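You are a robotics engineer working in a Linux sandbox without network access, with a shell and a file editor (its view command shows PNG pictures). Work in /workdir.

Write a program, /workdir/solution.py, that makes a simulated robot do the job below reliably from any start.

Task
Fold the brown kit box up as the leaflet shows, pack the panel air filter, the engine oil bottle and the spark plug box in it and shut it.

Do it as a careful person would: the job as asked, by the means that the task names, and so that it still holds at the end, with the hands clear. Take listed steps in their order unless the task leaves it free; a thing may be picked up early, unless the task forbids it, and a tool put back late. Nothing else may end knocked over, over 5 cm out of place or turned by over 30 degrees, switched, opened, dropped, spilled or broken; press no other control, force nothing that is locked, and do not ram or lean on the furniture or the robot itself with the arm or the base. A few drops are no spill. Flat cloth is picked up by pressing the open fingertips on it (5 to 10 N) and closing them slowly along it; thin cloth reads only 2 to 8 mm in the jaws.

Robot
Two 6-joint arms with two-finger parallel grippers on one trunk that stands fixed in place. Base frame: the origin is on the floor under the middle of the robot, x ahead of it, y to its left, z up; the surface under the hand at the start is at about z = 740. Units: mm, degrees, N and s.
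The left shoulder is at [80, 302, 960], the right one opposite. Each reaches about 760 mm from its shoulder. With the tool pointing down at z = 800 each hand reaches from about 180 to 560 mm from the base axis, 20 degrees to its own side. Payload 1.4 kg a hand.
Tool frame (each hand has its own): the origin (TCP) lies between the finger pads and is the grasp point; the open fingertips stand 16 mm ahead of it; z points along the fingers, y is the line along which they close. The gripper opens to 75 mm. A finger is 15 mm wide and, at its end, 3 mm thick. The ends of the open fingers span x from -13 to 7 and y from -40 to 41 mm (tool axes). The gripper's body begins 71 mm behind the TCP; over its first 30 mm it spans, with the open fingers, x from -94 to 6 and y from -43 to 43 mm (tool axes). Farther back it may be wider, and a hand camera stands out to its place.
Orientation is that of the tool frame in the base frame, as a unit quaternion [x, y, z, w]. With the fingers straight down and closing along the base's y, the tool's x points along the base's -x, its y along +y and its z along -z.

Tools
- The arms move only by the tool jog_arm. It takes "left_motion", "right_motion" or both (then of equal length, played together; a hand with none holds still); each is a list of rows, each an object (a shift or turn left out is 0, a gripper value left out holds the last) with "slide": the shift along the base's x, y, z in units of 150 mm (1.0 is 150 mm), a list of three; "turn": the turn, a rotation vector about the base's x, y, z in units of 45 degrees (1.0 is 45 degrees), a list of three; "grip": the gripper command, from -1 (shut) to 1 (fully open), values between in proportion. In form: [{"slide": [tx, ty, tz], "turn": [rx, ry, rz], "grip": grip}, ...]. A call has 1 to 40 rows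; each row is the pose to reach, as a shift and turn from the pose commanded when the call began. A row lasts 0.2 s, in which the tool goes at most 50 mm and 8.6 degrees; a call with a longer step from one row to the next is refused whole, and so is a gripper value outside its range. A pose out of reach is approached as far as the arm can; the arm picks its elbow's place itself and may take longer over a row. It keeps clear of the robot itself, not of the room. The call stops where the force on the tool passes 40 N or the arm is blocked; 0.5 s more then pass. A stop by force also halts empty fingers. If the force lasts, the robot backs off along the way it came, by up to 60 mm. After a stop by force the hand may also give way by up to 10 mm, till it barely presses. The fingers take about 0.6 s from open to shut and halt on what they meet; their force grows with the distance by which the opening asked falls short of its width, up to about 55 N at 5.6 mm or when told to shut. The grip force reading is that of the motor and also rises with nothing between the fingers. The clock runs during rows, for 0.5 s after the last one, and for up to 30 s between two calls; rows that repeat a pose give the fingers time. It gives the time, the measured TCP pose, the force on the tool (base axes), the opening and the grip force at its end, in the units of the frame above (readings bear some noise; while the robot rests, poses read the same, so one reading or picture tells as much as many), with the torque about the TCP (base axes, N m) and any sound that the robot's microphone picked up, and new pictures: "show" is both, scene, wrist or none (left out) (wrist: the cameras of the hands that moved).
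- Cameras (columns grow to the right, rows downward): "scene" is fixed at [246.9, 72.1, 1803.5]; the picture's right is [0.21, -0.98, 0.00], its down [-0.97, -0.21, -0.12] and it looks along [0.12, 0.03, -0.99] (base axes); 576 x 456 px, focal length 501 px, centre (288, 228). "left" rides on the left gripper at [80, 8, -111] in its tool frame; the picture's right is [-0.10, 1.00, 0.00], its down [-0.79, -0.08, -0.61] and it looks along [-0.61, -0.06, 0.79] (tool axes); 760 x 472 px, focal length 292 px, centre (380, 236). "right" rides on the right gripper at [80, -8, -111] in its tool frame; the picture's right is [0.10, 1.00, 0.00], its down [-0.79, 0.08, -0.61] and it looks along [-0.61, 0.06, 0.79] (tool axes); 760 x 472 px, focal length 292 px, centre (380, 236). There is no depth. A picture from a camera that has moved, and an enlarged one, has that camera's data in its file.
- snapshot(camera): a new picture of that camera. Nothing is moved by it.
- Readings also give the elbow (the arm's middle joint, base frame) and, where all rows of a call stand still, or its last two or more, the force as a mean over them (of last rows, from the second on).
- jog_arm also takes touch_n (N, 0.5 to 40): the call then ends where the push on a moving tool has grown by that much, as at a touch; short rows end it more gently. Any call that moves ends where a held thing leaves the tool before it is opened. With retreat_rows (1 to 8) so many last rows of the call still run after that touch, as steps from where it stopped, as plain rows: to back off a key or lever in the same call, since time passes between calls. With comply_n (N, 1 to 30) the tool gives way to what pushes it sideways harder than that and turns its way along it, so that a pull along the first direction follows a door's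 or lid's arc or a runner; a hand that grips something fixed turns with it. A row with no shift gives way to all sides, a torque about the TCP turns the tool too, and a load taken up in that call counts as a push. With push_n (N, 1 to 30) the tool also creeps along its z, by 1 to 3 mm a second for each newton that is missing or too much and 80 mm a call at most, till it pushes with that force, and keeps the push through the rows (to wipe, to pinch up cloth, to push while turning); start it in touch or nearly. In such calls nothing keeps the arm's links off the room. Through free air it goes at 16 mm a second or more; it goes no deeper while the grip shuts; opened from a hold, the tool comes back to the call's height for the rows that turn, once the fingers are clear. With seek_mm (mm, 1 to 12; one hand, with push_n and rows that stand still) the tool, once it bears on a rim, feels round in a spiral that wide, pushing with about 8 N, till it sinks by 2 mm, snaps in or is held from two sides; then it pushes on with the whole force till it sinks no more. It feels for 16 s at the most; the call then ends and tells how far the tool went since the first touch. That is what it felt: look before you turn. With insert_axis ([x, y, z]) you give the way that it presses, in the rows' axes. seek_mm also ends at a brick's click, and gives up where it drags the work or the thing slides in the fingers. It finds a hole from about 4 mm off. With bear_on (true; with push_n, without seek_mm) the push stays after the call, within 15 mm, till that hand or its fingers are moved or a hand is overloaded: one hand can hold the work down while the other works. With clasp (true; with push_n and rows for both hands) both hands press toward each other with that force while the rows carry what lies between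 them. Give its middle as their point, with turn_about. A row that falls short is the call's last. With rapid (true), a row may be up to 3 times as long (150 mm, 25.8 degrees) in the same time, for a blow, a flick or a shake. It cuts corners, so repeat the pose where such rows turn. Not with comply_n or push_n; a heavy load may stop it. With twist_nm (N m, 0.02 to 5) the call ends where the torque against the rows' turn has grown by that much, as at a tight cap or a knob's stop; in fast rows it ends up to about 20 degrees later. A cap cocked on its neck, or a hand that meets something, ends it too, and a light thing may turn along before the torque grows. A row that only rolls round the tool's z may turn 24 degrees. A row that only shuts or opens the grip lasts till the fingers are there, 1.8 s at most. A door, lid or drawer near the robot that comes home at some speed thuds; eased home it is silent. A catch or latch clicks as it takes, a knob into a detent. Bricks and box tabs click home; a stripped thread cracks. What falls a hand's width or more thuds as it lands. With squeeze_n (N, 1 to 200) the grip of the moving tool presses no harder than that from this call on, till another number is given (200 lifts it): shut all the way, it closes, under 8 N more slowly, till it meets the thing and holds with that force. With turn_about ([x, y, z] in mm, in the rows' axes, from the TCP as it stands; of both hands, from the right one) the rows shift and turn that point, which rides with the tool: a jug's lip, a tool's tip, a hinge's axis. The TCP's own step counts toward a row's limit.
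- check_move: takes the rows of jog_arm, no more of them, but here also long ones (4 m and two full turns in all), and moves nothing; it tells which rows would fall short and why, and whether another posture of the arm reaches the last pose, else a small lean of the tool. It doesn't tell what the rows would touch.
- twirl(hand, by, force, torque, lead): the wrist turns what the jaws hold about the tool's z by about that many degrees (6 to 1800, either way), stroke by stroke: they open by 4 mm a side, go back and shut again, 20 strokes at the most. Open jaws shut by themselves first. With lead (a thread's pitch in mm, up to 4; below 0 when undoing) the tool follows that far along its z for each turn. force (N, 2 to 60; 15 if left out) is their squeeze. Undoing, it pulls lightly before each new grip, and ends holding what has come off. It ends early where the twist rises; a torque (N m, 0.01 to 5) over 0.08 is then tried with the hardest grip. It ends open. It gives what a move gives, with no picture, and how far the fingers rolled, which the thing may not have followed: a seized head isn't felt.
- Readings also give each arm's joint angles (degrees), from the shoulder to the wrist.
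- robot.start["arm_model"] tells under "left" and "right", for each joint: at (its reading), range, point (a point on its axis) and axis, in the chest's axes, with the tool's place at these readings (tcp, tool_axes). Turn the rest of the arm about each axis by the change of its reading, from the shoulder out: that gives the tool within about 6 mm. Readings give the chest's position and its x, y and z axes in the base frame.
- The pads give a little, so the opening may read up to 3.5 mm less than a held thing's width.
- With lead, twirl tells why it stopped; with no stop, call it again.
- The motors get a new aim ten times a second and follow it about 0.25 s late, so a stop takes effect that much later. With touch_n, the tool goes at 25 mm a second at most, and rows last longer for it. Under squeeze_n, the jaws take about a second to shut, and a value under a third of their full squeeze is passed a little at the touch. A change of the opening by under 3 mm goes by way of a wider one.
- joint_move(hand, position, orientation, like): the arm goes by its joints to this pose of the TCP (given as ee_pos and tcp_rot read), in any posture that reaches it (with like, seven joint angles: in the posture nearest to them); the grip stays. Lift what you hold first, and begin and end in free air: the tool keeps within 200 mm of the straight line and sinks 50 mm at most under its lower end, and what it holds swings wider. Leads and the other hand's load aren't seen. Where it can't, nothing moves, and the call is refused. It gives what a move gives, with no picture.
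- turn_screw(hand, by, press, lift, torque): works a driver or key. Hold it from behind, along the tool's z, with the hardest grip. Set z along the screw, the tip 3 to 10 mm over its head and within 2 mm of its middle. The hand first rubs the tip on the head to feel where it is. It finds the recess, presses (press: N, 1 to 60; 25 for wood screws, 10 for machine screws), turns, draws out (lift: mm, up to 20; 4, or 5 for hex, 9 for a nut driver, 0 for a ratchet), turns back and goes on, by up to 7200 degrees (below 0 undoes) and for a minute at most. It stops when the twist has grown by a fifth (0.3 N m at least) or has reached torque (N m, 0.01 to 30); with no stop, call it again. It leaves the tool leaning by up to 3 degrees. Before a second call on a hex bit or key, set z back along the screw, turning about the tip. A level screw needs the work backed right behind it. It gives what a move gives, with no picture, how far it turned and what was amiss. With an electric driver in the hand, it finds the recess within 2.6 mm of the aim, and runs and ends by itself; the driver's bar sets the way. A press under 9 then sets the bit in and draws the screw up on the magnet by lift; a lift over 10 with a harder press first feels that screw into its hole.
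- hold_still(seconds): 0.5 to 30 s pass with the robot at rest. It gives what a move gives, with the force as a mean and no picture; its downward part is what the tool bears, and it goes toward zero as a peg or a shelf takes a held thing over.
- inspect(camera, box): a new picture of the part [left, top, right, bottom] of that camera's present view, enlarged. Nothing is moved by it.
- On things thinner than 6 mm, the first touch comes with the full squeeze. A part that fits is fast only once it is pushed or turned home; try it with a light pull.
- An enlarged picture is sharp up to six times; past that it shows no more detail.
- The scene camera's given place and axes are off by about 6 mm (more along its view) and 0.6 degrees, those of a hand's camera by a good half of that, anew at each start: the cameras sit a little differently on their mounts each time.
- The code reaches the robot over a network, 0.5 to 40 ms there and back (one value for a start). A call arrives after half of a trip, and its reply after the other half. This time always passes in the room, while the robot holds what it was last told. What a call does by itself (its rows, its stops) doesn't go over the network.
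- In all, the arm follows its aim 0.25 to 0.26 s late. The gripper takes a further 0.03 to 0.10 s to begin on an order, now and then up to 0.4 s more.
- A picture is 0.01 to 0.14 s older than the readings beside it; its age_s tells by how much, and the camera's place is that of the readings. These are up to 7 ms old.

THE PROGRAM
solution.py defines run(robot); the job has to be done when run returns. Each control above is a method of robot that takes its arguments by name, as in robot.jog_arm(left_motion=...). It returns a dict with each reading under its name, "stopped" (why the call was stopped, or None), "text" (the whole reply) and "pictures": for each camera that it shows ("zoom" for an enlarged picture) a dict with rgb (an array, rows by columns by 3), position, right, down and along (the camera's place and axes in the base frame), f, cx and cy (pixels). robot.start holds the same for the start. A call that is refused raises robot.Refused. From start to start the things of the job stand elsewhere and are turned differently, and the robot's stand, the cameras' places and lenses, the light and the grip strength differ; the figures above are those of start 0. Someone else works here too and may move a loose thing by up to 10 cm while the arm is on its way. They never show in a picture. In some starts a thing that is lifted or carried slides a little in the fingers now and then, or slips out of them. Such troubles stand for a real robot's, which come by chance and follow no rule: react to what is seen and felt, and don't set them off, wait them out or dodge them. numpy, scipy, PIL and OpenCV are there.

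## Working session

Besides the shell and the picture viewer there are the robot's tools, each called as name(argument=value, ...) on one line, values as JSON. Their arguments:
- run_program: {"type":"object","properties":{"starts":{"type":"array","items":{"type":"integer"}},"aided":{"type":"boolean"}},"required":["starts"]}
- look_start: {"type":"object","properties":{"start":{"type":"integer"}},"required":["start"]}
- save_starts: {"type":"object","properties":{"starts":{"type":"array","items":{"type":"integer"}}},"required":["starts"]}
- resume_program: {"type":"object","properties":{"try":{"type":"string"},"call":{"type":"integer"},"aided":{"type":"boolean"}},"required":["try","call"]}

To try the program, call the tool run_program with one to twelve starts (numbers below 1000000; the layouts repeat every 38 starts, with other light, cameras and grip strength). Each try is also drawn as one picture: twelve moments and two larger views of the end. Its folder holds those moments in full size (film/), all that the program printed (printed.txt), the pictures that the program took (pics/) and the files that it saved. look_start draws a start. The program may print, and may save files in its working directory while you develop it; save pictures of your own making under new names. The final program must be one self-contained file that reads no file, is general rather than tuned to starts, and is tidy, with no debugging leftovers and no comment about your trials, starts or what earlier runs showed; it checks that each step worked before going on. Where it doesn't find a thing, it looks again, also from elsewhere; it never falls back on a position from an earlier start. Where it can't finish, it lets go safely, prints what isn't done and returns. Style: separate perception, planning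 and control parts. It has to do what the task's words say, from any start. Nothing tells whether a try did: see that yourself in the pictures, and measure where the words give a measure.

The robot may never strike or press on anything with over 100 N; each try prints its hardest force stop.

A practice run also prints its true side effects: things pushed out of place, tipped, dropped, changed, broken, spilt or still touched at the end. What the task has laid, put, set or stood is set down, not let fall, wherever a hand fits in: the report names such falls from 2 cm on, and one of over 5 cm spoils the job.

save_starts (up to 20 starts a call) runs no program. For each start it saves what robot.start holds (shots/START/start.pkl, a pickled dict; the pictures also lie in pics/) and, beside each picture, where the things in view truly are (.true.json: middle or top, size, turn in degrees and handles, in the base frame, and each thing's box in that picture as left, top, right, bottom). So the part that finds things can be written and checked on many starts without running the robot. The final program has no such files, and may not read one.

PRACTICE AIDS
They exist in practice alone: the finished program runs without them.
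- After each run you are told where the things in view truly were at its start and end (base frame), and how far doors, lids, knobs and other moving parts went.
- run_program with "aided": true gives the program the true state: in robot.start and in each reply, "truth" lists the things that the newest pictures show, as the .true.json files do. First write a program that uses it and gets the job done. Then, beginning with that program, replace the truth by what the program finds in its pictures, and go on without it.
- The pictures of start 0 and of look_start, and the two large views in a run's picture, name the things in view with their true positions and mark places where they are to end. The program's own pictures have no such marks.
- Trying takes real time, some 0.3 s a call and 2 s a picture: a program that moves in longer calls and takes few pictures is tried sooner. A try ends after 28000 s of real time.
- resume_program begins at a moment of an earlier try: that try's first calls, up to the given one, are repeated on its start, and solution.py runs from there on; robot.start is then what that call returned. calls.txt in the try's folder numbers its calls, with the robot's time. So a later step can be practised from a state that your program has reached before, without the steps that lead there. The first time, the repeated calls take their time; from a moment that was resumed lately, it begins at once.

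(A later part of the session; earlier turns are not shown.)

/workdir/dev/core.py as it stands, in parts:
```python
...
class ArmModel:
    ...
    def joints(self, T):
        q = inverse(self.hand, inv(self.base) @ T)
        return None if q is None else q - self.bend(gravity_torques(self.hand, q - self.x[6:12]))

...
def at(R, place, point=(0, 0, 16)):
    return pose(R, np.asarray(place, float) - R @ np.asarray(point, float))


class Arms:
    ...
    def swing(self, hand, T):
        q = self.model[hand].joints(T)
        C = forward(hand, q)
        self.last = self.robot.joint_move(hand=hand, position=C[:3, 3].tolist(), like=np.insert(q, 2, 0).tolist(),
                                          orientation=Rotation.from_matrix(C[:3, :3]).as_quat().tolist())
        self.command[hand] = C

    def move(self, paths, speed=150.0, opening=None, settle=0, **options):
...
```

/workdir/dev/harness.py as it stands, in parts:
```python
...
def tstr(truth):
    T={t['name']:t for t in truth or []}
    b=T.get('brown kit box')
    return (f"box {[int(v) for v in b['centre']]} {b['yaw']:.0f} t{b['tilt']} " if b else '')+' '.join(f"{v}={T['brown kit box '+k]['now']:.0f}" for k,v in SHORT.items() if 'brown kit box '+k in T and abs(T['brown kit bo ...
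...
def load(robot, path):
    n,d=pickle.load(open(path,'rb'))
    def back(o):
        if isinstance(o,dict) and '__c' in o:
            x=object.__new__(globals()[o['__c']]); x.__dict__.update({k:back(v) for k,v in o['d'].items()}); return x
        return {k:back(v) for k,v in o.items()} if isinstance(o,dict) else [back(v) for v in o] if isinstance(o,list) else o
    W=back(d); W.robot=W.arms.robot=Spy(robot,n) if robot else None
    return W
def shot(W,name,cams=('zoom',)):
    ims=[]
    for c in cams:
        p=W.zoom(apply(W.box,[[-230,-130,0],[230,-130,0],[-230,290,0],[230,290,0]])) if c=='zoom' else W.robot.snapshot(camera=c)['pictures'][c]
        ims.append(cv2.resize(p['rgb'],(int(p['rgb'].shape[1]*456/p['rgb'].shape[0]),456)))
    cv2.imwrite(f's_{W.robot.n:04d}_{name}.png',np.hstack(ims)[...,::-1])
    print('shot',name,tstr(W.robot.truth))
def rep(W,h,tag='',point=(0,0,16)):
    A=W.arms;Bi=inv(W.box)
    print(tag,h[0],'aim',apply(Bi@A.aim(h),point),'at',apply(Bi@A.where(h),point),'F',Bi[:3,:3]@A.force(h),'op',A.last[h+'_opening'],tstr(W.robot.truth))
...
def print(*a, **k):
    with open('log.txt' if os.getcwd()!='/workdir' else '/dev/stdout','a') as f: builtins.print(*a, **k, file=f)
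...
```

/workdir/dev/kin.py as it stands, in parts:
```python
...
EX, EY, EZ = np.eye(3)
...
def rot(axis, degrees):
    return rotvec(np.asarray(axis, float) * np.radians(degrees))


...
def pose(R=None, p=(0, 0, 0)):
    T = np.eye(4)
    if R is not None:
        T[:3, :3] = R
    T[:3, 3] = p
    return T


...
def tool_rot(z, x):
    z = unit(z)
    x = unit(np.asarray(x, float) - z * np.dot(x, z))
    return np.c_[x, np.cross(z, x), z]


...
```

```bash
/workdir/lg
```

```text
runs/013_start20
blank 0.8718125 [387.1  45.3 741.4] -102.99350034878645 193 [ 1.   0.4 -7.3  0.  -0.1  0. ]
left [1.3 1.2 0.8 1.  0.8 1.1] [ -9.1  -1.5   0.    0.1  -0.8  -0.    0.    0.5  -0.3  -2.5   0.6   0.1   0.5   3.5 -10.7   0.1  -0.2  -0.2]
right [1.2 2.3 1.  0.9 0.7 1.7] [-12.6  -0.5   1.9  -0.4  -0.4   0.    0.    0.1  -0.2  -3.6   0.1  -0.5  -1.1  -0.9  -7.4  -0.1   0.2   0.2]
CHECKPOINT cal call 34 clock 37.4
 l aim [-0.  39.9 -5. ] at [ 0.3 40.  -0.4] F [1.1 2.2 9. ] op 74.9 box [395, 50, 741] -103 t0 
 l aim [52.1 -3.4 -5. ] at [41.6  7.9  2.3] F [-4.5  1.8 12.8] op 74.6 box [372, 26, 741] -102 t0 F=0 Lo=0 Ro=0
 l aim [52.1 -3.4 55. ] at [49.7 -4.5 52.6] F [-0.6  0.8 -1.4] op 74.9 box [370, 25, 741] -102 t0 F=0 Ro=0
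 l aim [-70.   34.9  -7. ] at [-70.1  34.1   0.8] F [-4.2 -3.9 17.9] op 19.8 box [370, 25, 741] -102 t0 F=0 Ro=0
CHECKPOINT hold call 41 clock 48.5
  try: main(robot)
         ~~~~^^^^^^^
  File "solution.py", line 467, in main
    A.swing(h,P(30,120))
    ~~~~~~~^^^^^^^^^^^^^
  File "solution.py", line 257, in swing
    self.last = self.robot.joint_move(hand=hand, position=C[:3, 3].tolist(), like=np.insert(q, 2, 0).tolist(),
                ~~~~~~~~~~~~~~~~~~~~~^^^^^^^^^^^^^^^^^^^^^^^^^^^^^^^^^^^^^^^^^^^^^^^^^^^^^^^^^^^^^^^^^^^^^^^^^
                                      orientation=Rotation.from_matrix(C[:3, :3]).as_quat().tolist())
                                      ^^^^^^^^^^^^^^^^^^^^^^^^^^^^^^^^^^^^^^^^^^^^^^^^^^^^^^^^^^^^^^^
  File "solution.py", line 395, in g
    out = f(**k); s.n += 1
           ~~~~~~~~~~~~^^
Refused: it found no way there; nothing moved

real 65
```

View /workdir/tmp/a.png

```text
The path /workdir/tmp/a.png does not exist. Please provide a valid path.
```

```bash
cd /workdir; ls; ls dev runs tmp | head -100; cat mk lg; wc -l dev/*.py
```

```text
dev
lg
mk
pics
runs
shots
solution.py
start0
tmp
dev:
core.py
e1.py
e2.py
e3.py
e4.py
e_cal.py
flat.py
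harness.py
kin.py

runs:
002_start1
004_start5
005_start5
006_start17
006_start26
007_start26
008_start26
009_start26
010_start26
011_start26
012_start26
013_start20

tmp:
b.png
cal1.py
cal17.pkl
cal2.py
cal26.pkl
cal3.py
cal4.py
cal5.py
cont.py
geo.py
grip.py
k.py
lay.py
m0.png
m1.png
ortho.py
ortho_raw.png
zero.py
#!/bin/bash
cd /workdir; cat dev/kin.py dev/flat.py dev/core.py dev/harness.py "$@" > solution.py; python3 -c "import solution"
#!/bin/bash
cd /workdir; rm -f tmp/a.png; d=${1:-$(ls -d runs/* | tail -1)}; echo $d; cut -c1-260 $d/log.txt | tail -${N:-70}
python3 - <<E
import glob,cv2,numpy as np
F=sorted(glob.glob('$d/s_*.png'))[-12:]
if F:
    I=[cv2.putText(cv2.imread(f),f.split('/s_')[1][:-4],(5,20),0,.7,(0,255,255),2) for f in F];w=max(i.shape[1] for i in I)
    I=[np.pad(i,((0,0),(0,w-i.shape[1]),(0,0))) for i in I];n=3 if w<700 else 1 if len(I)<4 else 2
    n=min(n,len(I));I+=[I[0]*0]*(-len(I)%n);M=np.vstack([np.hstack(I[k:k+n]) for k in range(0,len(I),n)])
    s=min(1,1300/M.shape[1],1000/M.shape[0]);cv2.imwrite('tmp/a.png',cv2.resize(M,None,fx=s,fy=s,interpolation=cv2.INTER_AREA))
E
  229 dev/core.py
   16 dev/e1.py
   20 dev/e2.py
   10 dev/e3.py
   32 dev/e4.py
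   29 dev/e_cal.py
   48 dev/flat.py
   61 dev/harness.py
  108 dev/kin.py
  553 total
```

```bash
cd /workdir; cat dev/kin.py dev/flat.py
```

```text
import numpy as np
import cv2
from scipy.spatial.transform import Rotation

HANDS = ("left", "right")
SIDE = {"left": 1.0, "right": -1.0}
EX, EY, EZ = np.eye(3)


def unit(v):
    v = np.asarray(v, float)
    return v / np.linalg.norm(v)


def rotvec(v):
    return cv2.Rodrigues(np.asarray(v, float))[0]


def rot(axis, degrees):
    return rotvec(np.asarray(axis, float) * np.radians(degrees))


def log_rot(R):
    return Rotation.from_matrix(R).as_rotvec()


def pose(R=None, p=(0, 0, 0)):
    T = np.eye(4)
    if R is not None:
        T[:3, :3] = R
    T[:3, 3] = p
    return T


def inv(T):
    return pose(T[:3, :3].T, -T[:3, :3].T @ T[:3, 3])


def apply(T, points):
    return np.asarray(points, float) @ T[:3, :3].T + T[:3, 3]


def hinge(point, axis, degrees):
    R = rot(axis, degrees)
    return pose(R, point - R @ np.asarray(point, float))


Q_LOW = np.array([-148, -88, 2, -88, 2, -118.0])
Q_HIGH = np.array([173, 118, 175, 88, 178, 118.0])
Q_REF = np.array([0, 0, 90, 0, 90, 0.0])


def arm_axes(hand):
    s = SIDE[hand]
    points = np.array([[60, 0, 0], [80, 0, 0], [80, 0, 264], [325, 0, 324], [399, 0, 324], [434.3, 0, 324]])
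    axes = np.array([-s * EZ, EY, EY, EY, s * EZ, -s * EX])
    return points + [0, 300 * s, 960], axes


def link_poses(hand, q):
    T, out = np.eye(4), []
    for point, axis, angle in zip(*arm_axes(hand), q - Q_REF):
        T = T @ hinge(point, axis, angle)
        out.append(T)
    return out


def forward(hand, q):
    return link_poses(hand, q)[-1] @ pose(np.c_[-EZ, EY, EX], [565.3, 300 * SIDE[hand], 1240])


def inverse(hand, T):
    s = SIDE[hand]
    w = apply(T, [-44, 0, -166.3]) - [60, 300 * s, 960]
    heading = np.degrees(np.arctan2(w[1], w[0]))
    R = rot(EZ, -heading) @ T[:3, :3]
    swing = np.degrees(np.arcsin(np.clip(R[1, 2], -1, 1)))
    pitch = np.arctan2(-R[2, 2], R[0, 2])
    rest = rot(EZ, -swing) @ rot(EY, -np.degrees(pitch)) @ R
    roll = np.degrees(np.arctan2(rest[2, 1], rest[1, 1]))
    r, h = np.hypot(w[0], w[1]) - 20 - 74 * np.cos(pitch), w[2] + 74 * np.sin(pitch)
    upper, fore, d = 264.0, np.hypot(245, 60), np.hypot(r, h)
    if not abs(upper - fore) < d < upper + fore:
        return None
    lean = np.degrees(np.arctan2(r, h) - np.arccos((upper**2 + d * d - fore**2) / (2 * upper * d)))
    elbow = np.degrees(np.arccos((d * d - upper**2 - fore**2) / (2 * upper * fore)) + np.arctan2(60, 245))
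    return np.array([-s * heading, lean, elbow, np.degrees(pitch) - lean - elbow + 90, 90 + s * swing, -s * roll])


def joint_margin(hand, T):
    q = inverse(hand, T)
    if q is None:
        return -99.0
    return min(np.min(q - Q_LOW), np.min(Q_HIGH - q), q[2] - 25)


def tool_rot(z, x):
    z = unit(z)
    x = unit(np.asarray(x, float) - z * np.dot(x, z))
    return np.c_[x, np.cross(z, x), z]


def read_pose(r, hand):
    return pose(Rotation.from_quat(r[hand + "_tcp_rot"]).as_matrix(), r[hand + "_ee_pos"])


def read_joints(r, hand):
    return np.delete(r[hand + "_joint angles"], 2)
from scipy.ndimage import map_coordinates
from scipy.optimize import least_squares
CARD = 2.8
HALF = [(0,-106.5),(5.5,-108),(9.7,-112.3),(11.2,-117.4),(90.5,-117.4),(91.5,-115.3),(120,-113.4),(145.3,-99.4),(145.3,-66.4),(141.4,-62.7),(100,-62.7),(100,-60.7),(152.6,-60.7),(152.6,-56.6),(214.9,-53.4),(214.9,-43),(218,-40.5),(218,-22),(214.9,-19)]
HALF += [(x,-y) for x,y in HALF[:3:-1]]+[(83,117.6),(83,120.3),(91,121.8),(98.5,125.4),(107,132.4),(115.6,142.3),(123.2,154),(131.3,168.5),(131.3,208.4),(82.9,225.7),(82.9,232.3),(77.8,232.5),(77.8,262),(75.8,270),(70.3,278),(63.7,282.2),(56,283.8)]
OUTLINE = np.array(HALF+[(-x,y) for x,y in HALF[:0:-1]],float)
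def edge_samples(poly, step=5.0):
    P,N=[],[]
    for a,b in zip(poly,np.roll(poly,-1,0)):
        L=np.linalg.norm(b-a)
        if L<7: continue
        n=max(1,int((L-4)/step))
        for t in (2+(np.arange(n)+.5)/n*(L-4))/L:
            P.append(a+t*(b-a));N.append([(b-a)[1]/L,-(b-a)[0]/L])
    return np.array(P),np.array(N)
def cam_pose(p):
    u,_,vt=np.linalg.svd(np.c_[p['right'],p['down'],p['along']])
    return pose(u@vt,p['position'])
def project(p,Pc):
    return Pc[...,:2]/np.maximum(Pc[...,2:],1)*p['f']+[p['cx']-.5,p['cy']-.5]
def flat_matches(p,M,reach):
    """M: box->camera."""
    if 'card' not in p:
        im=cv2.GaussianBlur(p['rgb'].astype('f4'),(0,0),.7)
        p['red']=im[...,0];p['card']=((im[...,0]>1.08*im[...,1])&(im[...,0]<1.6*im[...,1])&(im[...,1]>1.08*im[...,2])&(im[...,0]>80)).astype('f4')
        p['teal']=((im[...,1]>1.15*im[...,0])&(im[...,2]>1.1*im[...,0])&(im[...,1]>45)).astype('f4')
    P,N=edge_samples(OUTLINE);P=np.c_[P,np.full(len(P),CARD/2)];N=np.c_[N,np.zeros(len(N))]
    Pc=apply(M,P);uv=project(p,Pc);t=project(p,apply(M,P+np.cross(EZ,N)))-uv;t/=np.linalg.norm(t,axis=1)[:,None]+1e-9
    n=np.c_[-t[:,1],t[:,0]];n*=np.sign(((project(p,apply(M,P+N))-uv)*n).sum(1))[:,None]
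    s=np.arange(-reach-5,reach+5.1,.5);G=uv[:,None]+s[None,:,None]*n[:,None]
    get=lambda k: map_coordinates(p[k],[G[...,1],G[...,0]],order=1)
    red,card,teal=get('red'),get('card'),get('teal')
    g=-np.gradient(red,axis=1);ok=(np.roll(card,6,1)>.7)&(np.roll(teal,-9,1)>.7);ok[:,:10]=ok[:,-10:]=False
    sc=g*ok/(1+(s/reach)**2);k=sc.argmax(1).clip(1,len(s)-2);i=np.arange(len(P))
    good=(sc[i,k]>2)&(Pc[:,2]>30)
    d=s[k]+.5*np.clip((g[i,k-1]-g[i,k+1])/(2*(g[i,k-1]-2*g[i,k]+g[i,k+1])-1e-6),-1,1)
    eye=inv(M)[:3,3]-P;facing=((eye*N).sum(1)/eye[:,2]).clip(0,3)
    w=1/(1+facing*CARD*p['f']/Pc[:,2].clip(30))
    return P[good],(uv+d[:,None]*n)[good],(n*w[:,None])[good]
def twist(x): return pose(rotvec(x[3:6]),x[:3])
def fit_flat(p,M,reaches=(40,25,12,6,3)):
    for reach in reaches:
        P,uv,n=flat_matches(p,M,reach)
        if len(P)<20: return None
        f=lambda x:((project(p,apply(twist(x)@M,P))-uv)*n).sum(1)
        o=least_squares(lambda x:np.r_[f(x),x[:3]*reach*.01],np.zeros(6),loss='cauchy',f_scale=reach/8,x_scale=[1,1,1,.004,.004,.004])
        M=twist(o.x)@M
    return M,(P,uv,n),np.median(abs(o.fun[:-3]))
```

```bash
cd /workdir; cat dev/core.py dev/harness.py
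```

```text
LINK_MASSES = ((1, 1.5, (80, 0, 132)), (2, 1.0, (200, 0, 318)), (3, 0.47, (380, 0, 360)),
               (4, 0.4, (402, 0, 326)), (5, 0.7, (480, 0, 320)))
DOWN = tool_rot(-EZ, -EX)
TABLE = 740.0


def gravity_torques(hand, q):
    links, (points, axes) = link_poses(hand, q), arm_axes(hand)
    torques, mass, moment = np.zeros(6), 0.0, np.zeros(3)
    for j, m, centre in LINK_MASSES[::-1]:
        mass += m
        moment += m * apply(links[j], np.add(centre, [0, 300 * SIDE[hand], 960]))
        lever, axis = moment - mass * apply(links[j], points[j]), links[j][:3, :3] @ axes[j]
        torques[j] = 9.81e-3 * (lever[0] * axis[1] - lever[1] * axis[0])
    return torques


def small_pose(x):
    return pose(rotvec(np.radians(x[3:6])), x[:3])


def pose_gap(A, B):
    D = inv(A) @ B
    return np.r_[D[:3, 3], np.degrees(log_rot(D[:3, :3]))]


class ArmModel:
    MEAN = np.r_[np.zeros(18), 0, 0.02, 0.06, 0.4, 0.3, 0]
    SPREAD = np.r_[20, 20, 10, 1, 1, 0.3, 2, 1, 1, 4, 4, 4, 3, 3, 3, 0.35, 0.35, 0.35, 0.01, 0.02, 0.04, 0.1, 0.2, 0.01]

    def __init__(self, hand, start):
        self.hand, self.views = hand, []
        self.given_mount = inv(read_pose(start, hand)) @ cam_pose(start["pictures"][hand])
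        self.set(self.MEAN)

    def set(self, x):
        shoulder = pose(None, [60, 300 * SIDE[self.hand], 920])
        self.x, self.base = x, shoulder @ small_pose(x[:6]) @ inv(shoulder)
        self.mount = self.given_mount @ small_pose(x[12:18])

    def bend(self, torques):
        return self.x[6:12] + self.x[18:24] * torques + 0.08 * np.tanh(torques / 0.03) * [0, 0, 0, 1, 1, 0]

    def tool(self, q, torques=None):
        torques = gravity_torques(self.hand, q) if torques is None else torques
        return self.base @ forward(self.hand, q + self.bend(torques))

    def joints(self, T):
        q = inverse(self.hand, inv(self.base) @ T)
        return None if q is None else q - self.bend(gravity_torques(self.hand, q - self.x[6:12]))

    def margin(self, T):
        q = inverse(self.hand, inv(self.base) @ T)
        if q is None:
            return -99.0
        q = q - self.x[6:12]
        return min(np.min(q - Q_LOW), np.min(Q_HIGH - q), q[2] - 25, 110 - abs(q[5]))

    def learn(self, q, camera):
        self.views.append((q, gravity_torques(self.hand, q), camera))

        def misfit(x):
            self.set(x)
            gaps = [pose_gap(self.tool(q, t), c @ inv(self.mount)) for q, t, c in self.views]
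            return np.r_[np.ravel(gaps / np.array([0.5, 0.5, 0.4, 0.12, 0.12, 0.12])), (x - self.MEAN) / self.SPREAD]

        fit = least_squares(misfit, self.x + 1e-3, method="lm", x_scale=self.SPREAD)
        self.set(fit.x)
        return fit.fun[:-len(self.x)].reshape(-1, 6)


def blend(A, B, t):
    return pose(rotvec(t * log_rot(B[:3, :3] @ A[:3, :3].T)) @ A[:3, :3], A[:3, 3] + t * (B[:3, 3] - A[:3, 3]))


def at(R, place, point=(0, 0, 16)):
    return pose(R, np.asarray(place, float) - R @ np.asarray(point, float))


class Arms:
    def __init__(self, robot):
        self.robot, self.last = robot, robot.start
        self.model = {h: ArmModel(h, robot.start) for h in HANDS}
        self.command = {h: read_pose(robot.start, h) for h in HANDS}

    def q(self, hand):
        return inverse(hand, read_pose(self.last, hand))

    def where(self, hand):
        return self.model[hand].tool(self.q(hand))

    def aim(self, hand):
        return self.model[hand].tool(inverse(hand, self.command[hand]))

    def force(self, hand):
        return np.array(self.last.get(hand + "_mean force", self.last[hand + "_wrist_force"]))

    def swing(self, hand, T):
        q = self.model[hand].joints(T)
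        C = forward(hand, q)
        self.last = self.robot.joint_move(hand=hand, position=C[:3, 3].tolist(), like=np.insert(q, 2, 0).tolist(),
                                          orientation=Rotation.from_matrix(C[:3, :3]).as_quat().tolist())
        self.command[hand] = C

    def move(self, paths, speed=150.0, opening=None, settle=0, **options):
        paths = {h: [self.aim(h)] + (list(p) if isinstance(p, list) else [p]) for h, p in paths.items()}
        rows = {h: [] for h in paths}
        for k in range(1, len(next(iter(paths.values())))):
            gaps = [pose_gap(p[k - 1], p[k]) for p in paths.values()]
            step = min(speed / 5, 45)
            n = int(np.ceil(max(max(np.linalg.norm(g[:3]) / step, np.linalg.norm(g[3:]) / min(8, step), 0.1) for g in gaps)))
            for h, p in paths.items():
                for i in range(n):
                    q = self.model[h].joints(blend(p[k - 1], p[k], (i + 1) / n))
                    rows[h].append(forward(h, q))
        rows = {h: r + r[-1:] * settle for h, r in rows.items()}
        for k in range(0, len(next(iter(rows.values()))), 40):
            motions = {}
            for h, r in rows.items():
                C = self.command[h]
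                grip = {} if not opening or h not in opening else {"grip": opening[h] / 37.5 - 1}
                motions[h + "_motion"] = [{"slide": ((T[:3, 3] - C[:3, 3]) / 150).tolist(),
                                           "turn": (log_rot(T[:3, :3] @ C[:3, :3].T) / (np.pi / 4)).tolist(), **grip}
                                          for T in r[k:k + 40]]
            self.last = self.robot.jog_arm(**motions, **options)
            for h, r in rows.items():
                self.command[h] = read_pose(self.last, h) if self.last["stopped"] else r[k:k + 40][-1]
            if self.last["stopped"]:
                print('STOP', self.last["stopped"])
                return False
        return True

    def grip(self, hand, opening, **options):
        self.last = self.robot.jog_arm(**{hand + "_motion": [{"grip": opening / 37.5 - 1}]}, **options)
        return self.last[hand + "_opening"]


def colour_masks(rgb):
    im = cv2.GaussianBlur(rgb.astype('f4'), (0, 0), .7)
    r, g, b = im[..., 0], im[..., 1], im[..., 2]
    return (r > 1.08 * g) & (r < 1.6 * g) & (g > 1.12 * b) & (r > 80), (g > 1.15 * r) & (b > 1.1 * r) & (g > 45)


def search_blank(p, C, yaws, cell=4.0):
    X, Y = np.meshgrid(np.arange(-150, 1050, cell), np.arange(-650, 650, cell))
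    Pc = apply(inv(C), np.dstack([X, Y, np.full_like(X, TABLE + CARD)]))
    uv = project(p, Pc).astype('f4')
    uv[Pc[..., 2] < 30] = -9
    card, teal = colour_masks(p['rgb'])
    seen = cv2.remap((1.3 * card - 0.7 * teal - 0.3).astype('f4'), uv[..., 0], uv[..., 1], cv2.INTER_LINEAR)
    n, best = int(320 / cell), (-1, None)
    for yaw in yaws:
        shape = np.zeros((2 * n + 1, 2 * n + 1), 'u1')
        cv2.fillPoly(shape, [np.round((OUTLINE @ rot(EZ, yaw)[:2, :2].T / cell + n) * 16).astype('i4')], 1, shift=4)
        template = 2 * shape.astype('f4') - cv2.dilate(shape, np.ones((11, 11), 'u1'))
        _, score, _, (i, j) = cv2.minMaxLoc(cv2.matchTemplate(seen, template, cv2.TM_CCORR))
        score /= np.abs(template).sum()
        if score > best[0]:
            best = (score, pose(rot(EZ, yaw), [X[j + n, i + n], Y[j + n, i + n], TABLE + CARD / 2]))
    return best


def planar(x):
    return pose(rot(EZ, x[2]), [x[0], x[1], 0])


def fit_flat_planar(p, C, B, reaches):
    for reach in reaches:
        P, uv, n = flat_matches(p, inv(C) @ B, reach)
        o = least_squares(lambda x: ((project(p, apply(inv(C) @ B @ planar(x), P)) - uv) * n).sum(1), np.zeros(3), loss='cauchy', f_scale=reach / 6)
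        B = B @ planar(o.x)
    return B


def yaw_of(T):
    return np.degrees(np.arctan2(T[1, 0], T[0, 0]))


class World:
    def __init__(self, robot):
        self.robot, self.arms = robot, Arms(robot)
        self.lens = {k: robot.start['pictures']['scene'][k] for k in ('f', 'cx', 'cy')}
        self.scene = cam_pose(robot.start['pictures']['scene'])

    def zoom(self, points):
        uv = project(self.lens, apply(inv(self.scene), points))
        lo, hi = np.maximum(uv.min(0) - 8, 0), np.minimum(uv.max(0) + 8, [2 * self.lens['cx'], 2 * self.lens['cy']])
        return self.robot.inspect(camera='scene', box=[int(v) for v in np.r_[lo, hi]])['pictures']['zoom']

    def park(self, h):
        self.arms.swing(h, pose(DOWN, [200, 500 * SIDE[h], 1000]))

    def calibrate(self):
        A = self.arms
        for h in HANDS:
            self.park(h)
        p = self.robot.snapshot(camera='scene')['pictures']['scene']
        score, B = search_blank(p, self.scene, range(0, 360, 4))
        B = fit_flat_planar(p, self.scene, B, (10, 5, 3))
        z = self.zoom(apply(B, np.c_[OUTLINE, np.zeros(len(OUTLINE))]))
        B = fit_flat_planar(z, self.scene, B, (8, 4))
        C0 = self.scene
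        for reach in (6, 3):
            P, uv, n = flat_matches(z, inv(self.scene) @ B, reach)
            o = least_squares(lambda x: np.r_[((project(z, apply(inv(C0 @ small_pose(x)) @ B, P)) - uv) * n).sum(1) / .4, x / [6, 6, 12, .6, .6, .6]], np.zeros(6), loss='soft_l1')
            self.scene = C0 @ small_pose(o.x)
        print('blank', score, B[:3, 3], yaw_of(B), len(P), o.x)
        B = anchor(self, B)
        self.box = B
        for h in HANDS:
            s = SIDE[h]
            for k, (tilt, turn, roll) in enumerate([(15, 0, 0), (15, 0, 70), (15, 0, -70), (30, 50, 0), (30, -50, 30), (40, 0, 90), (40, 0, -90)]):
                c = apply(B, [0, 40, 0])
                head = np.degrees(np.arctan2(c[1] - 300 * s, c[0] - 60))
                R = rot(EZ, head + turn) @ rot(EY, -tilt) @ rot(EZ, roll - turn) @ DOWN
                look = R @ unit([-.35, 0, .93])
                T = at(R, c - look * 300, (80, 0, -111))
                T[2, 3] = max(T[2, 3], TABLE + 110)
                while A.model[h].margin(T) < 8:
                    T[:3, 3] -= 10 * rot(EZ, head)[:, 0]
                A.swing(h, T)
                A.move({h: T}, show='wrist')
                p = A.last['pictures'][h]
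                C = A.where(h) @ A.model[h].mount
                Bs = search_blank(p, C, yaw_of(B) + np.arange(-12, 13, 3))[1] if k == 0 else B
                M, m, e = fit_flat(p, inv(C) @ Bs)
                r = A.model[h].learn(A.q(h), B @ inv(M))
            print(h, np.abs(r).max(0).round(1), A.model[h].x[:18].round(1))
            self.park(h)
import pickle, os, time
np.set_printoptions(precision=1, suppress=True, linewidth=220)
SHORT={'front wall':'F','back wall':'B','lid':'lid','tuck flap':'tuck','left lid wing':'Lw','right lid wing':'Rw','left front ear':'LFe','right front ear':'RFe','left back ear':'LBe','right back ear':'RBe','left outer wall':'Lo','left wall top':'Lt','left inner wall':'Li','right outer wall':'Ro','right wall top':'Rt','right inner wall':'Ri'}
class Spy:
    def __init__(s, robot, n=0):
        s.r, s.n, s.start, s.Refused, s.truth = robot, n, robot.start, robot.Refused, robot.start.get('truth')
    def __getattr__(s, name):
        f = getattr(s.r, name)
        def g(**k):
            out = f(**k); s.n += 1
            if out.get('truth') is not None: s.truth = out['truth']
            for key in out:
                if 'sound' in key or 'heard' in key: print('  SOUND', s.n, key, out[key])
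            return out
        return g
def true_box(truth):
    T={t['name']:t for t in truth or []}
    b=T.get('brown kit box')
    if not b: return None
    return pose(rot(EZ,b['yaw']),[b['centre'][0],b['centre'][1],TABLE+CARD/2])
def anchor(W, B):
    Bt=true_box(W.robot.start.get('truth'))
    if Bt is None: return B
    W.scene=Bt@inv(B)@W.scene
    return Bt
def tstr(truth):
    T={t['name']:t for t in truth or []}
    b=T.get('brown kit box')
    return (f"box {[int(v) for v in b['centre']]} {b['yaw']:.0f} t{b['tilt']} " if b else '')+' '.join(f"{v}={T['brown kit box '+k]['now']:.0f}" for k,v in SHORT.items() if 'brown kit box '+k in T and abs(T['brown kit box '+k]['now'])>0)
def save(W, name):
    r=W.robot; W.robot=W.arms.robot=None; last=W.arms.last; W.arms.last={k:v for k,v in last.items() if k!='pictures'}
    def plain(o): return {'__c':type(o).__name__,'d':{k:plain(v) for k,v in o.__dict__.items()}} if type(o).__name__ in globals() and hasattr(o,'__dict__') else {k:plain(v) for k,v in o.items()} if isinstance(o,dict) else [plain(v) for v in o] if isinstance(o,list) else o
    pickle.dump((r.n,plain(W)),open(f'ck_{name}.pkl','wb')); W.robot=W.arms.robot=r; W.arms.last=last
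    print('CHECKPOINT',name,'call',r.n,'clock',last.get('clock'))
def load(robot, path):
    n,d=pickle.load(open(path,'rb'))
    def back(o):
        if isinstance(o,dict) and '__c' in o:
            x=object.__new__(globals()[o['__c']]); x.__dict__.update({k:back(v) for k,v in o['d'].items()}); return x
        return {k:back(v) for k,v in o.items()} if isinstance(o,dict) else [back(v) for v in o] if isinstance(o,list) else o
    W=back(d); W.robot=W.arms.robot=Spy(robot,n) if robot else None
    return W
def shot(W,name,cams=('zoom',)):
    ims=[]
    for c in cams:
        p=W.zoom(apply(W.box,[[-230,-130,0],[230,-130,0],[-230,290,0],[230,290,0]])) if c=='zoom' else W.robot.snapshot(camera=c)['pictures'][c]
        ims.append(cv2.resize(p['rgb'],(int(p['rgb'].shape[1]*456/p['rgb'].shape[0]),456)))
    cv2.imwrite(f's_{W.robot.n:04d}_{name}.png',np.hstack(ims)[...,::-1])
    print('shot',name,tstr(W.robot.truth))
def rep(W,h,tag='',point=(0,0,16)):
    A=W.arms;Bi=inv(W.box)
    print(tag,h[0],'aim',apply(Bi@A.aim(h),point),'at',apply(Bi@A.where(h),point),'F',Bi[:3,:3]@A.force(h),'op',A.last[h+'_opening'],tstr(W.robot.truth))
import builtins, traceback
def print(*a, **k):
    with open('log.txt' if os.getcwd()!='/workdir' else '/dev/stdout','a') as f: builtins.print(*a, **k, file=f)
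def run(robot):
    t=time.time()
    try: main(robot)
    except Exception: print(traceback.format_exc()[-900:])
    print('real',round(time.time()-t))
    robot.inspect(camera='scene',box=[0,0,20,20])
```

```bash
cd /workdir; cat dev/e4.py dev/e3.py dev/e_cal.py; ls runs/013_start20 runs/013_start20/film; cat runs/013_start20/log.txt | cut -c1-220; cat start0/pics/000_scene.true.json 2>/dev/null | head -50; ls start0/pics
```

```text
def main(robot):
    robot=Spy(robot);W=World(robot);A=W.arms
    W.calibrate();save(W,'cal')
    robot.snapshot(camera='scene')
    B=W.box;h='left'
    R=rot(EZ,-60)@rot(EY,-10)@DOWN
    T=at(R,apply(B,[0,40,-5]));G=pose(rot(EZ,-90),[340,0,B[2,3]])
    A.swing(h,at(R,apply(B,[0,40,60])));A.move({h:T},speed=60);rep(W,h)
    T2=G@inv(B)@T
    A.move({h:T2},speed=40);rep(W,h)
    A.move({h:pose(None,[0,0,60])@T2});rep(W,h)
    W.box=B=true_box(robot.truth)
    A.grip(h,20)
    R=rot(EZ,-90)@rot(EY,-30)@DOWN
    A.move({h:[at(R,apply(B,[-70,35,40])),at(R,apply(B,[-70,35,-7]))]},speed=60);rep(W,h)
    save(W,'hold')
    h='right';pt=(0,37.5,16)
    R=rot(EX,45)@tool_rot(-EZ,EX)
    pt=(0,-37.5*np.sign(R[2,1]),16)
    P=lambda a,r=48:B@at(R,[60,-59-r*np.cos(np.radians(a)),r*np.sin(np.radians(a))],pt)
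    A.swing(h,P(30,120))
    robot.snapshot(camera='left')
    A.move({h:[P(-15,80),P(-20)]});rep(W,h,'',pt)
    low=-20
    for top in [15,30,45,60,90,120,150,165]:
        A.move({h:[P(a) for a in np.linspace(low,top,int((top-low)/8))]},speed=60,settle=4);rep(W,h,f'top {top}',pt)
        if top==120: shot(W,'a',(h,'left'))
        low=max(-20,top-90)
        A.move({h:[P(a) for a in np.linspace(top,low,int((top-low)/12))]},speed=100);print('back',tstr(robot.truth))
        robot.hold_still(seconds=8);print('later',tstr(robot.truth))
    robot.hold_still(seconds=30);print('later',tstr(robot.truth))
    shot(W,'a',(h,'left'))
def main(robot):
    W=load(robot,'/workdir/runs/007_start26/ck_cal.pkl');A=W.arms;robot=W.robot;B=W.box
    D=[]
    for h,R,p in [('left',rot(EZ,-70)@rot(EY,-25)@DOWN,[330,230,740]),('left',DOWN,[420,290,740]),('right',rot(EZ,40)@rot(EY,-40)@rot(EZ,70)@DOWN,[340,-300,740])]:
        p=np.array(p,float)
        A.swing(h,at(R,p+[0,0,70]));A.grip(h,0)
        for d in [(0,0,5),(0,0,-3),(0,0,-6),(4,0,-6),(0,0,-6),(-5,0,-6),(0,0,-6),(0,4,-6),(0,0,-6),(0,-4,-6),(0,0,-6),(0,0,-3),(0,0,8),(8,0,8),(0,0,8),(0,8,8),(0,0,8),(0,0,70)]:
            ok=A.move({h:at(R,p+d)},speed=60,settle=4)
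            if ok: D.append((h,inverse(h,A.command[h]),A.q(h),A.force(h),A.last[h+'_ft_torque']))
    pickle.dump(D,open('k.pkl','wb'))
import pickle
def jm(robot,h,T):
    q=inverse(h,T)
    return robot.joint_move(hand=h,position=list(T[:3,3]),orientation=list(Rotation.from_matrix(T[:3,:3]).as_quat()),like=list(np.insert(q,2,0)))
def run(robot):
    rng=np.random.default_rng(1)
    b=[t for t in robot.start['truth'] if t['name']=='brown kit box'][0]
    B=pose(rot(EZ,b['yaw']),b['centre'])
    D=tool_rot(-EZ,-EX)
    park={h:pose(D,[200,500*SIDE[h],1000]) for h in HANDS}
    for h in HANDS: jm(robot,h,park[h])
    out={'box':b,'scene':robot.snapshot(camera='scene')['pictures']['scene'],'v':[]}
    for h in HANDS:
        n=0
        while n<24:
            R=rotvec(rng.normal(size=3)*[.45,.45,0])@rot(EZ,rng.uniform(-130,130))@D
            T=pose(R,apply(B,[rng.uniform(-150,150),rng.uniform(-100,150),rng.uniform(90,200)]))
            if joint_margin(h,T)<12 or R[2,2]>-.5: continue
            c=apply(T,[80,0,-111]);a=R@[-.4,0,.9]
            if a[2]>-.6: continue
            g=c+a*(740-c[2])/a[2]
            if np.linalg.norm(g-apply(B,[0,40,0]))>110: continue
            try: jm(robot,h,T)
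            except robot.Refused as e:
                print(e);continue
            r=robot.jog_arm(**{h+'_motion':[{}]*2},show='wrist')
            out['v'].append((h,T,r));n+=1
        jm(robot,h,park[h])
    pickle.dump(out,open('cal.pkl','wb'))
runs/013_start20:
calls.txt
ck_cal.pkl
ck_hold.pkl
film
film.png
log.txt
pics
printed.txt
solution.py

runs/013_start20/film:
00_0s.png
01_3s.png
02_9s.png
03_15s.png
04_20s.png
05_26s.png
06_32s.png
07_37s.png
08_37s.png
09_43s.png
10_48s.png
11_48s.png
blank 0.8718125 [387.1  45.3 741.4] -102.99350034878645 193 [ 1.   0.4 -7.3  0.  -0.1  0. ]
left [1.3 1.2 0.8 1.  0.8 1.1] [ -9.1  -1.5   0.    0.1  -0.8  -0.    0.    0.5  -0.3  -2.5   0.6   0.1   0.5   3.5 -10.7   0.1  -0.2  -0.2]
right [1.2 2.3 1.  0.9 0.7 1.7] [-12.6  -0.5   1.9  -0.4  -0.4   0.    0.    0.1  -0.2  -3.6   0.1  -0.5  -1.1  -0.9  -7.4  -0.1   0.2   0.2]
CHECKPOINT cal call 34 clock 37.4
 l aim [-0.  39.9 -5. ] at [ 0.3 40.  -0.4] F [1.1 2.2 9. ] op 74.9 box [395, 50, 741] -103 t0 
 l aim [52.1 -3.4 -5. ] at [41.6  7.9  2.3] F [-4.5  1.8 12.8] op 74.6 box [372, 26, 741] -102 t0 F=0 Lo=0 Ro=0
 l aim [52.1 -3.4 55. ] at [49.7 -4.5 52.6] F [-0.6  0.8 -1.4] op 74.9 box [370, 25, 741] -102 t0 F=0 Ro=0
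 l aim [-70.   34.9  -7. ] at [-70.1  34.1   0.8] F [-4.2 -3.9 17.9] op 19.8 box [370, 25, 741] -102 t0 F=0 Ro=0
CHECKPOINT hold call 41 clock 48.5
  try: main(robot)
         ~~~~^^^^^^^
  File "solution.py", line 467, in main
    A.swing(h,P(30,120))
    ~~~~~~~^^^^^^^^^^^^^
  File "solution.py", line 257, in swing
    self.last = self.robot.joint_move(hand=hand, position=C[:3, 3].tolist(), like=np.insert(q, 2, 0).tolist(),
                ~~~~~~~~~~~~~~~~~~~~~^^^^^^^^^^^^^^^^^^^^^^^^^^^^^^^^^^^^^^^^^^^^^^^^^^^^^^^^^^^^^^^^^^^^^^^^^
                                      orientation=Rotation.from_matrix(C[:3, :3]).as_quat().tolist())
                                      ^^^^^^^^^^^^^^^^^^^^^^^^^^^^^^^^^^^^^^^^^^^^^^^^^^^^^^^^^^^^^^^
  File "solution.py", line 395, in g
    out = f(**k); s.n += 1
           ~~~~~~~~~~~~^^
Refused: it found no way there; nothing moved

real 65
000_left.json
000_left.png
000_right.json
000_right.png
000_scene.json
000_scene.png
```

View /workdir/start0/pics/000_scene.png

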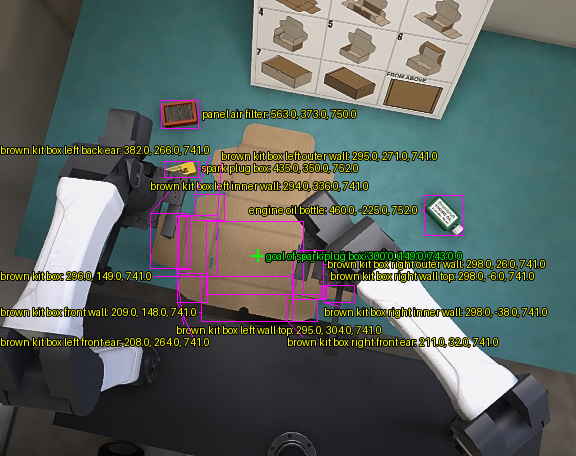

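```bash
cd /workdir; cat > dev/e5.py <<'E'
def main(robot):
    W=load(robot,'/workdir/runs/013_start20/ck_hold.pkl');A=W.arms;robot=W.robot;B=W.box
    h='right'
    R=rot(EZ,20)@rot(EX,45)@tool_rot(-EZ,-EX)
    pt=(0,-37.5*np.sign(R[2,1]),16)
    P=lambda a,r=48:B@at(R,[50,-59-r*np.cos(np.radians(a)),r*np.sin(np.radians(a))],pt)
    for a in (-20,30,90,160): print(A.model[h].joints(P(a)))
    if robot is None: return
    A.swing(h,pose(None,[0,-150,0])@P(50,120))
    A.move({h:P(50,120)})
    robot.snapshot(camera='scene')
    A.move({h:[P(10,80),P(-15,80),P(-20)]});rep(W,h,'',pt)
    low=-20
    for top in [15,30,45,60,90,120,150,165]:
        A.move({h:[P(a) for a in np.linspace(low,top,int((top-low)/8))]},speed=60,settle=4);rep(W,h,f'top {top}',pt)
        if top==120: shot(W,'a',(h,'left'))
        low=max(-20,top-90)
        A.move({h:[P(a) for a in np.linspace(top,low,int((top-low)/12))]},speed=100);print('back',tstr(robot.truth))
        robot.hold_still(seconds=8);print('later',tstr(robot.truth))
    robot.hold_still(seconds=30);print('later',tstr(robot.truth))
    shot(W,'a',(h,'left'))
E
./mk dev/e5.py; python3 -c "import solution as s; s.main(None)"
```

```text
[ 64.5  31.1 145.5 -22.5 125.7 137.7]
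[ 63.7  20.4 145.2 -12.1 125.3 136.8]
[ 55.4  16.6 142.4 -10.2 120.9 128.4]
[ 47.5  27.  139.4 -21.1 116.3 121.1]
```

```bash
cd /workdir; sed -i 's/R=rot(EZ,20)@rot(EX,45)@tool_rot(-EZ,-EX)/R=rot(EX,45)@rot(EY,-25)@tool_rot(-EZ,EX)/' dev/e5.py
./mk dev/e5.py; python3 -c "import solution as s; s.main(None)"
```

```text
[ 69.7  71.1  61.5  77.5 133.6  13.4]
[ 69.2  65.7  62.4  81.5 133.9  12.8]
[ 64.1  63.5  60.5  81.  135.9   6.2]
[ 58.9  68.6  57.2  73.8 137.6  -0.9]
```

resume_program(try="013_start20", call=41, aided=true)

```text
start 20: the program ran to its end; ended at 193 s after 34 calls; force stops 0; side effects: kit box is still touched; picture: runs/014_start20/film.png
truly, at the start (base frame, mm): brown kit box middle [395.0, 50.0, 741.0], turned -103.0 degrees; panel air filter middle [624.0, 298.0, 750.0], turned 89.0 degrees; brown kit box inside top [399.0, 49.0, 743.0], turned -103.0 degrees; engine oil bottle middle [614.0, -149.0, 752.0], turned -11.0 degrees; spark plug box middle [498.0, 354.0, 752.0], turned 75.0 degrees; brown kit box right front ear middle [284.0, -43.0, 741.0], turned to -0.0 degrees (shut 90.0, open 0.0); brown kit box right outer wall middle [367.0, -69.0, 741.0], turned to -0.0 degrees (shut 90.0, open 0.0); brown kit box right wall top middle [360.0, -100.0, 741.0], turned to 0.0 degrees (shut 90.0, open 0.0); brown kit box front wall middle [310.0, 70.0, 741.0], turned to 0.0 degrees (shut 90.0, open 0.0); brown kit box right inner wall middle [353.0, -131.0, 741.0], turned to 0.0 degrees (shut 90.0, open 0.0); brown kit box right back ear middle [453.0, -82.0, 741.0], turned to 0.0 degrees (shut 90.0, open 0.0); brown kit box back wall middle [481.0, 30.0, 741.0], turned to -0.0 degrees (shut 90.0, open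 0.0); brown kit box left front ear middle [337.0, 183.0, 741.0], turned to -0.0 degrees (shut 90.0, open 0.0); brown kit box left outer wall middle [423.0, 170.0, 741.0], turned to -0.0 degrees (shut 90.0, open 0.0); brown kit box right lid wing middle [543.0, -90.0, 741.0], turned to 0.0 degrees (shut 90.0, open 0.0); brown kit box left wall top middle [431.0, 201.0, 741.0], turned to 0.0 degrees (shut 90.0, open 0.0)
truly, at the end (base frame, mm): brown kit box middle [372.0, 22.0, 741.0], turned -102.0 degrees; panel air filter middle [624.0, 298.0, 750.0], turned 89.0 degrees; brown kit box inside top [376.0, 21.0, 743.0], turned -102.0 degrees; engine oil bottle middle [614.0, -149.0, 752.0], turned -11.0 degrees; spark plug box middle [498.0, 354.0, 752.0], turned 75.0 degrees; brown kit box left outer wall middle [398.0, 141.0, 742.0], turned to 0.1 degrees (shut 90.0, open 0.0); brown kit box left back ear middle [481.0, 116.0, 742.0], turned to 0.1 degrees (shut 90.0, open 0.0); brown kit box left wall top middle [405.0, 173.0, 742.0], turned to -0.0 degrees (shut 90.0, open 0.0); brown kit box back wall middle [458.0, 3.0, 742.0], turned to 0.0 degrees (shut 90.0, open 0.0); brown kit box left inner wall middle [412.0, 204.0, 742.0], turned to -0.0 degrees (shut 90.0, open 0.0); brown kit box right front ear middle [262.0, -73.0, 742.0], turned to -0.0 degrees (shut 90.0, open 0.0); brown kit box front wall middle [286.0, 41.0, 742.0], turned to 0.1 degrees (shut 90.0, open 0.0); brown kit box left front ear middle [312.0, 154.0, 742.0], turned to 0.0 degrees (shut 90.0, open 0.0); brown kit box right outer wall middle [345.0, -98.0, 742.0], turned to 0.1 degrees (shut 90.0, open 0.0); brown kit box left lid wing middle [565.0, 85.0, 742.0], turned to 0.0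 degrees (shut 90.0, open 0.0); brown kit box right wall top middle [338.0, -129.0, 742.0], turned to -0.0 degrees (shut 90.0, open 0.0)
truly, parts that move: brown kit box right front ear turns from 90 (shut) to 0 (open) degrees: -0 at the start, -0 to -0 on the way, -0 at the end; brown kit box right outer wall turns from 90 (shut) to 0 (open) degrees: -0 at the start, -0 to 0.2 on the way, 0.1 at the end; brown kit box right wall top turns from 90 (shut) to 0 (open) degrees: 0 at the start, 0 to 0 on the way, -0 at the end; brown kit box front wall turns from 90 (shut) to 0 (open) degrees: 0 at the start, 0 to 0.1 on the way, 0.1 at the end; brown kit box right inner wall turns from 90 (shut) to 0 (open) degrees: 0 at the start, 0 to 0 on the way, -0 at the end; brown kit box right back ear turns from 90 (shut) to 0 (open) degrees: 0 at the start, 0 to 0 on the way, 0 at the end; brown kit box back wall turns from 90 (shut) to 0 (open) degrees: -0 at the start, -0 to -0 on the way, 0 at the end; brown kit box left front ear turns from 90 (shut) to 0 (open) degrees: -0 at the start, -0 to -0 on the way, 0 at the end
```

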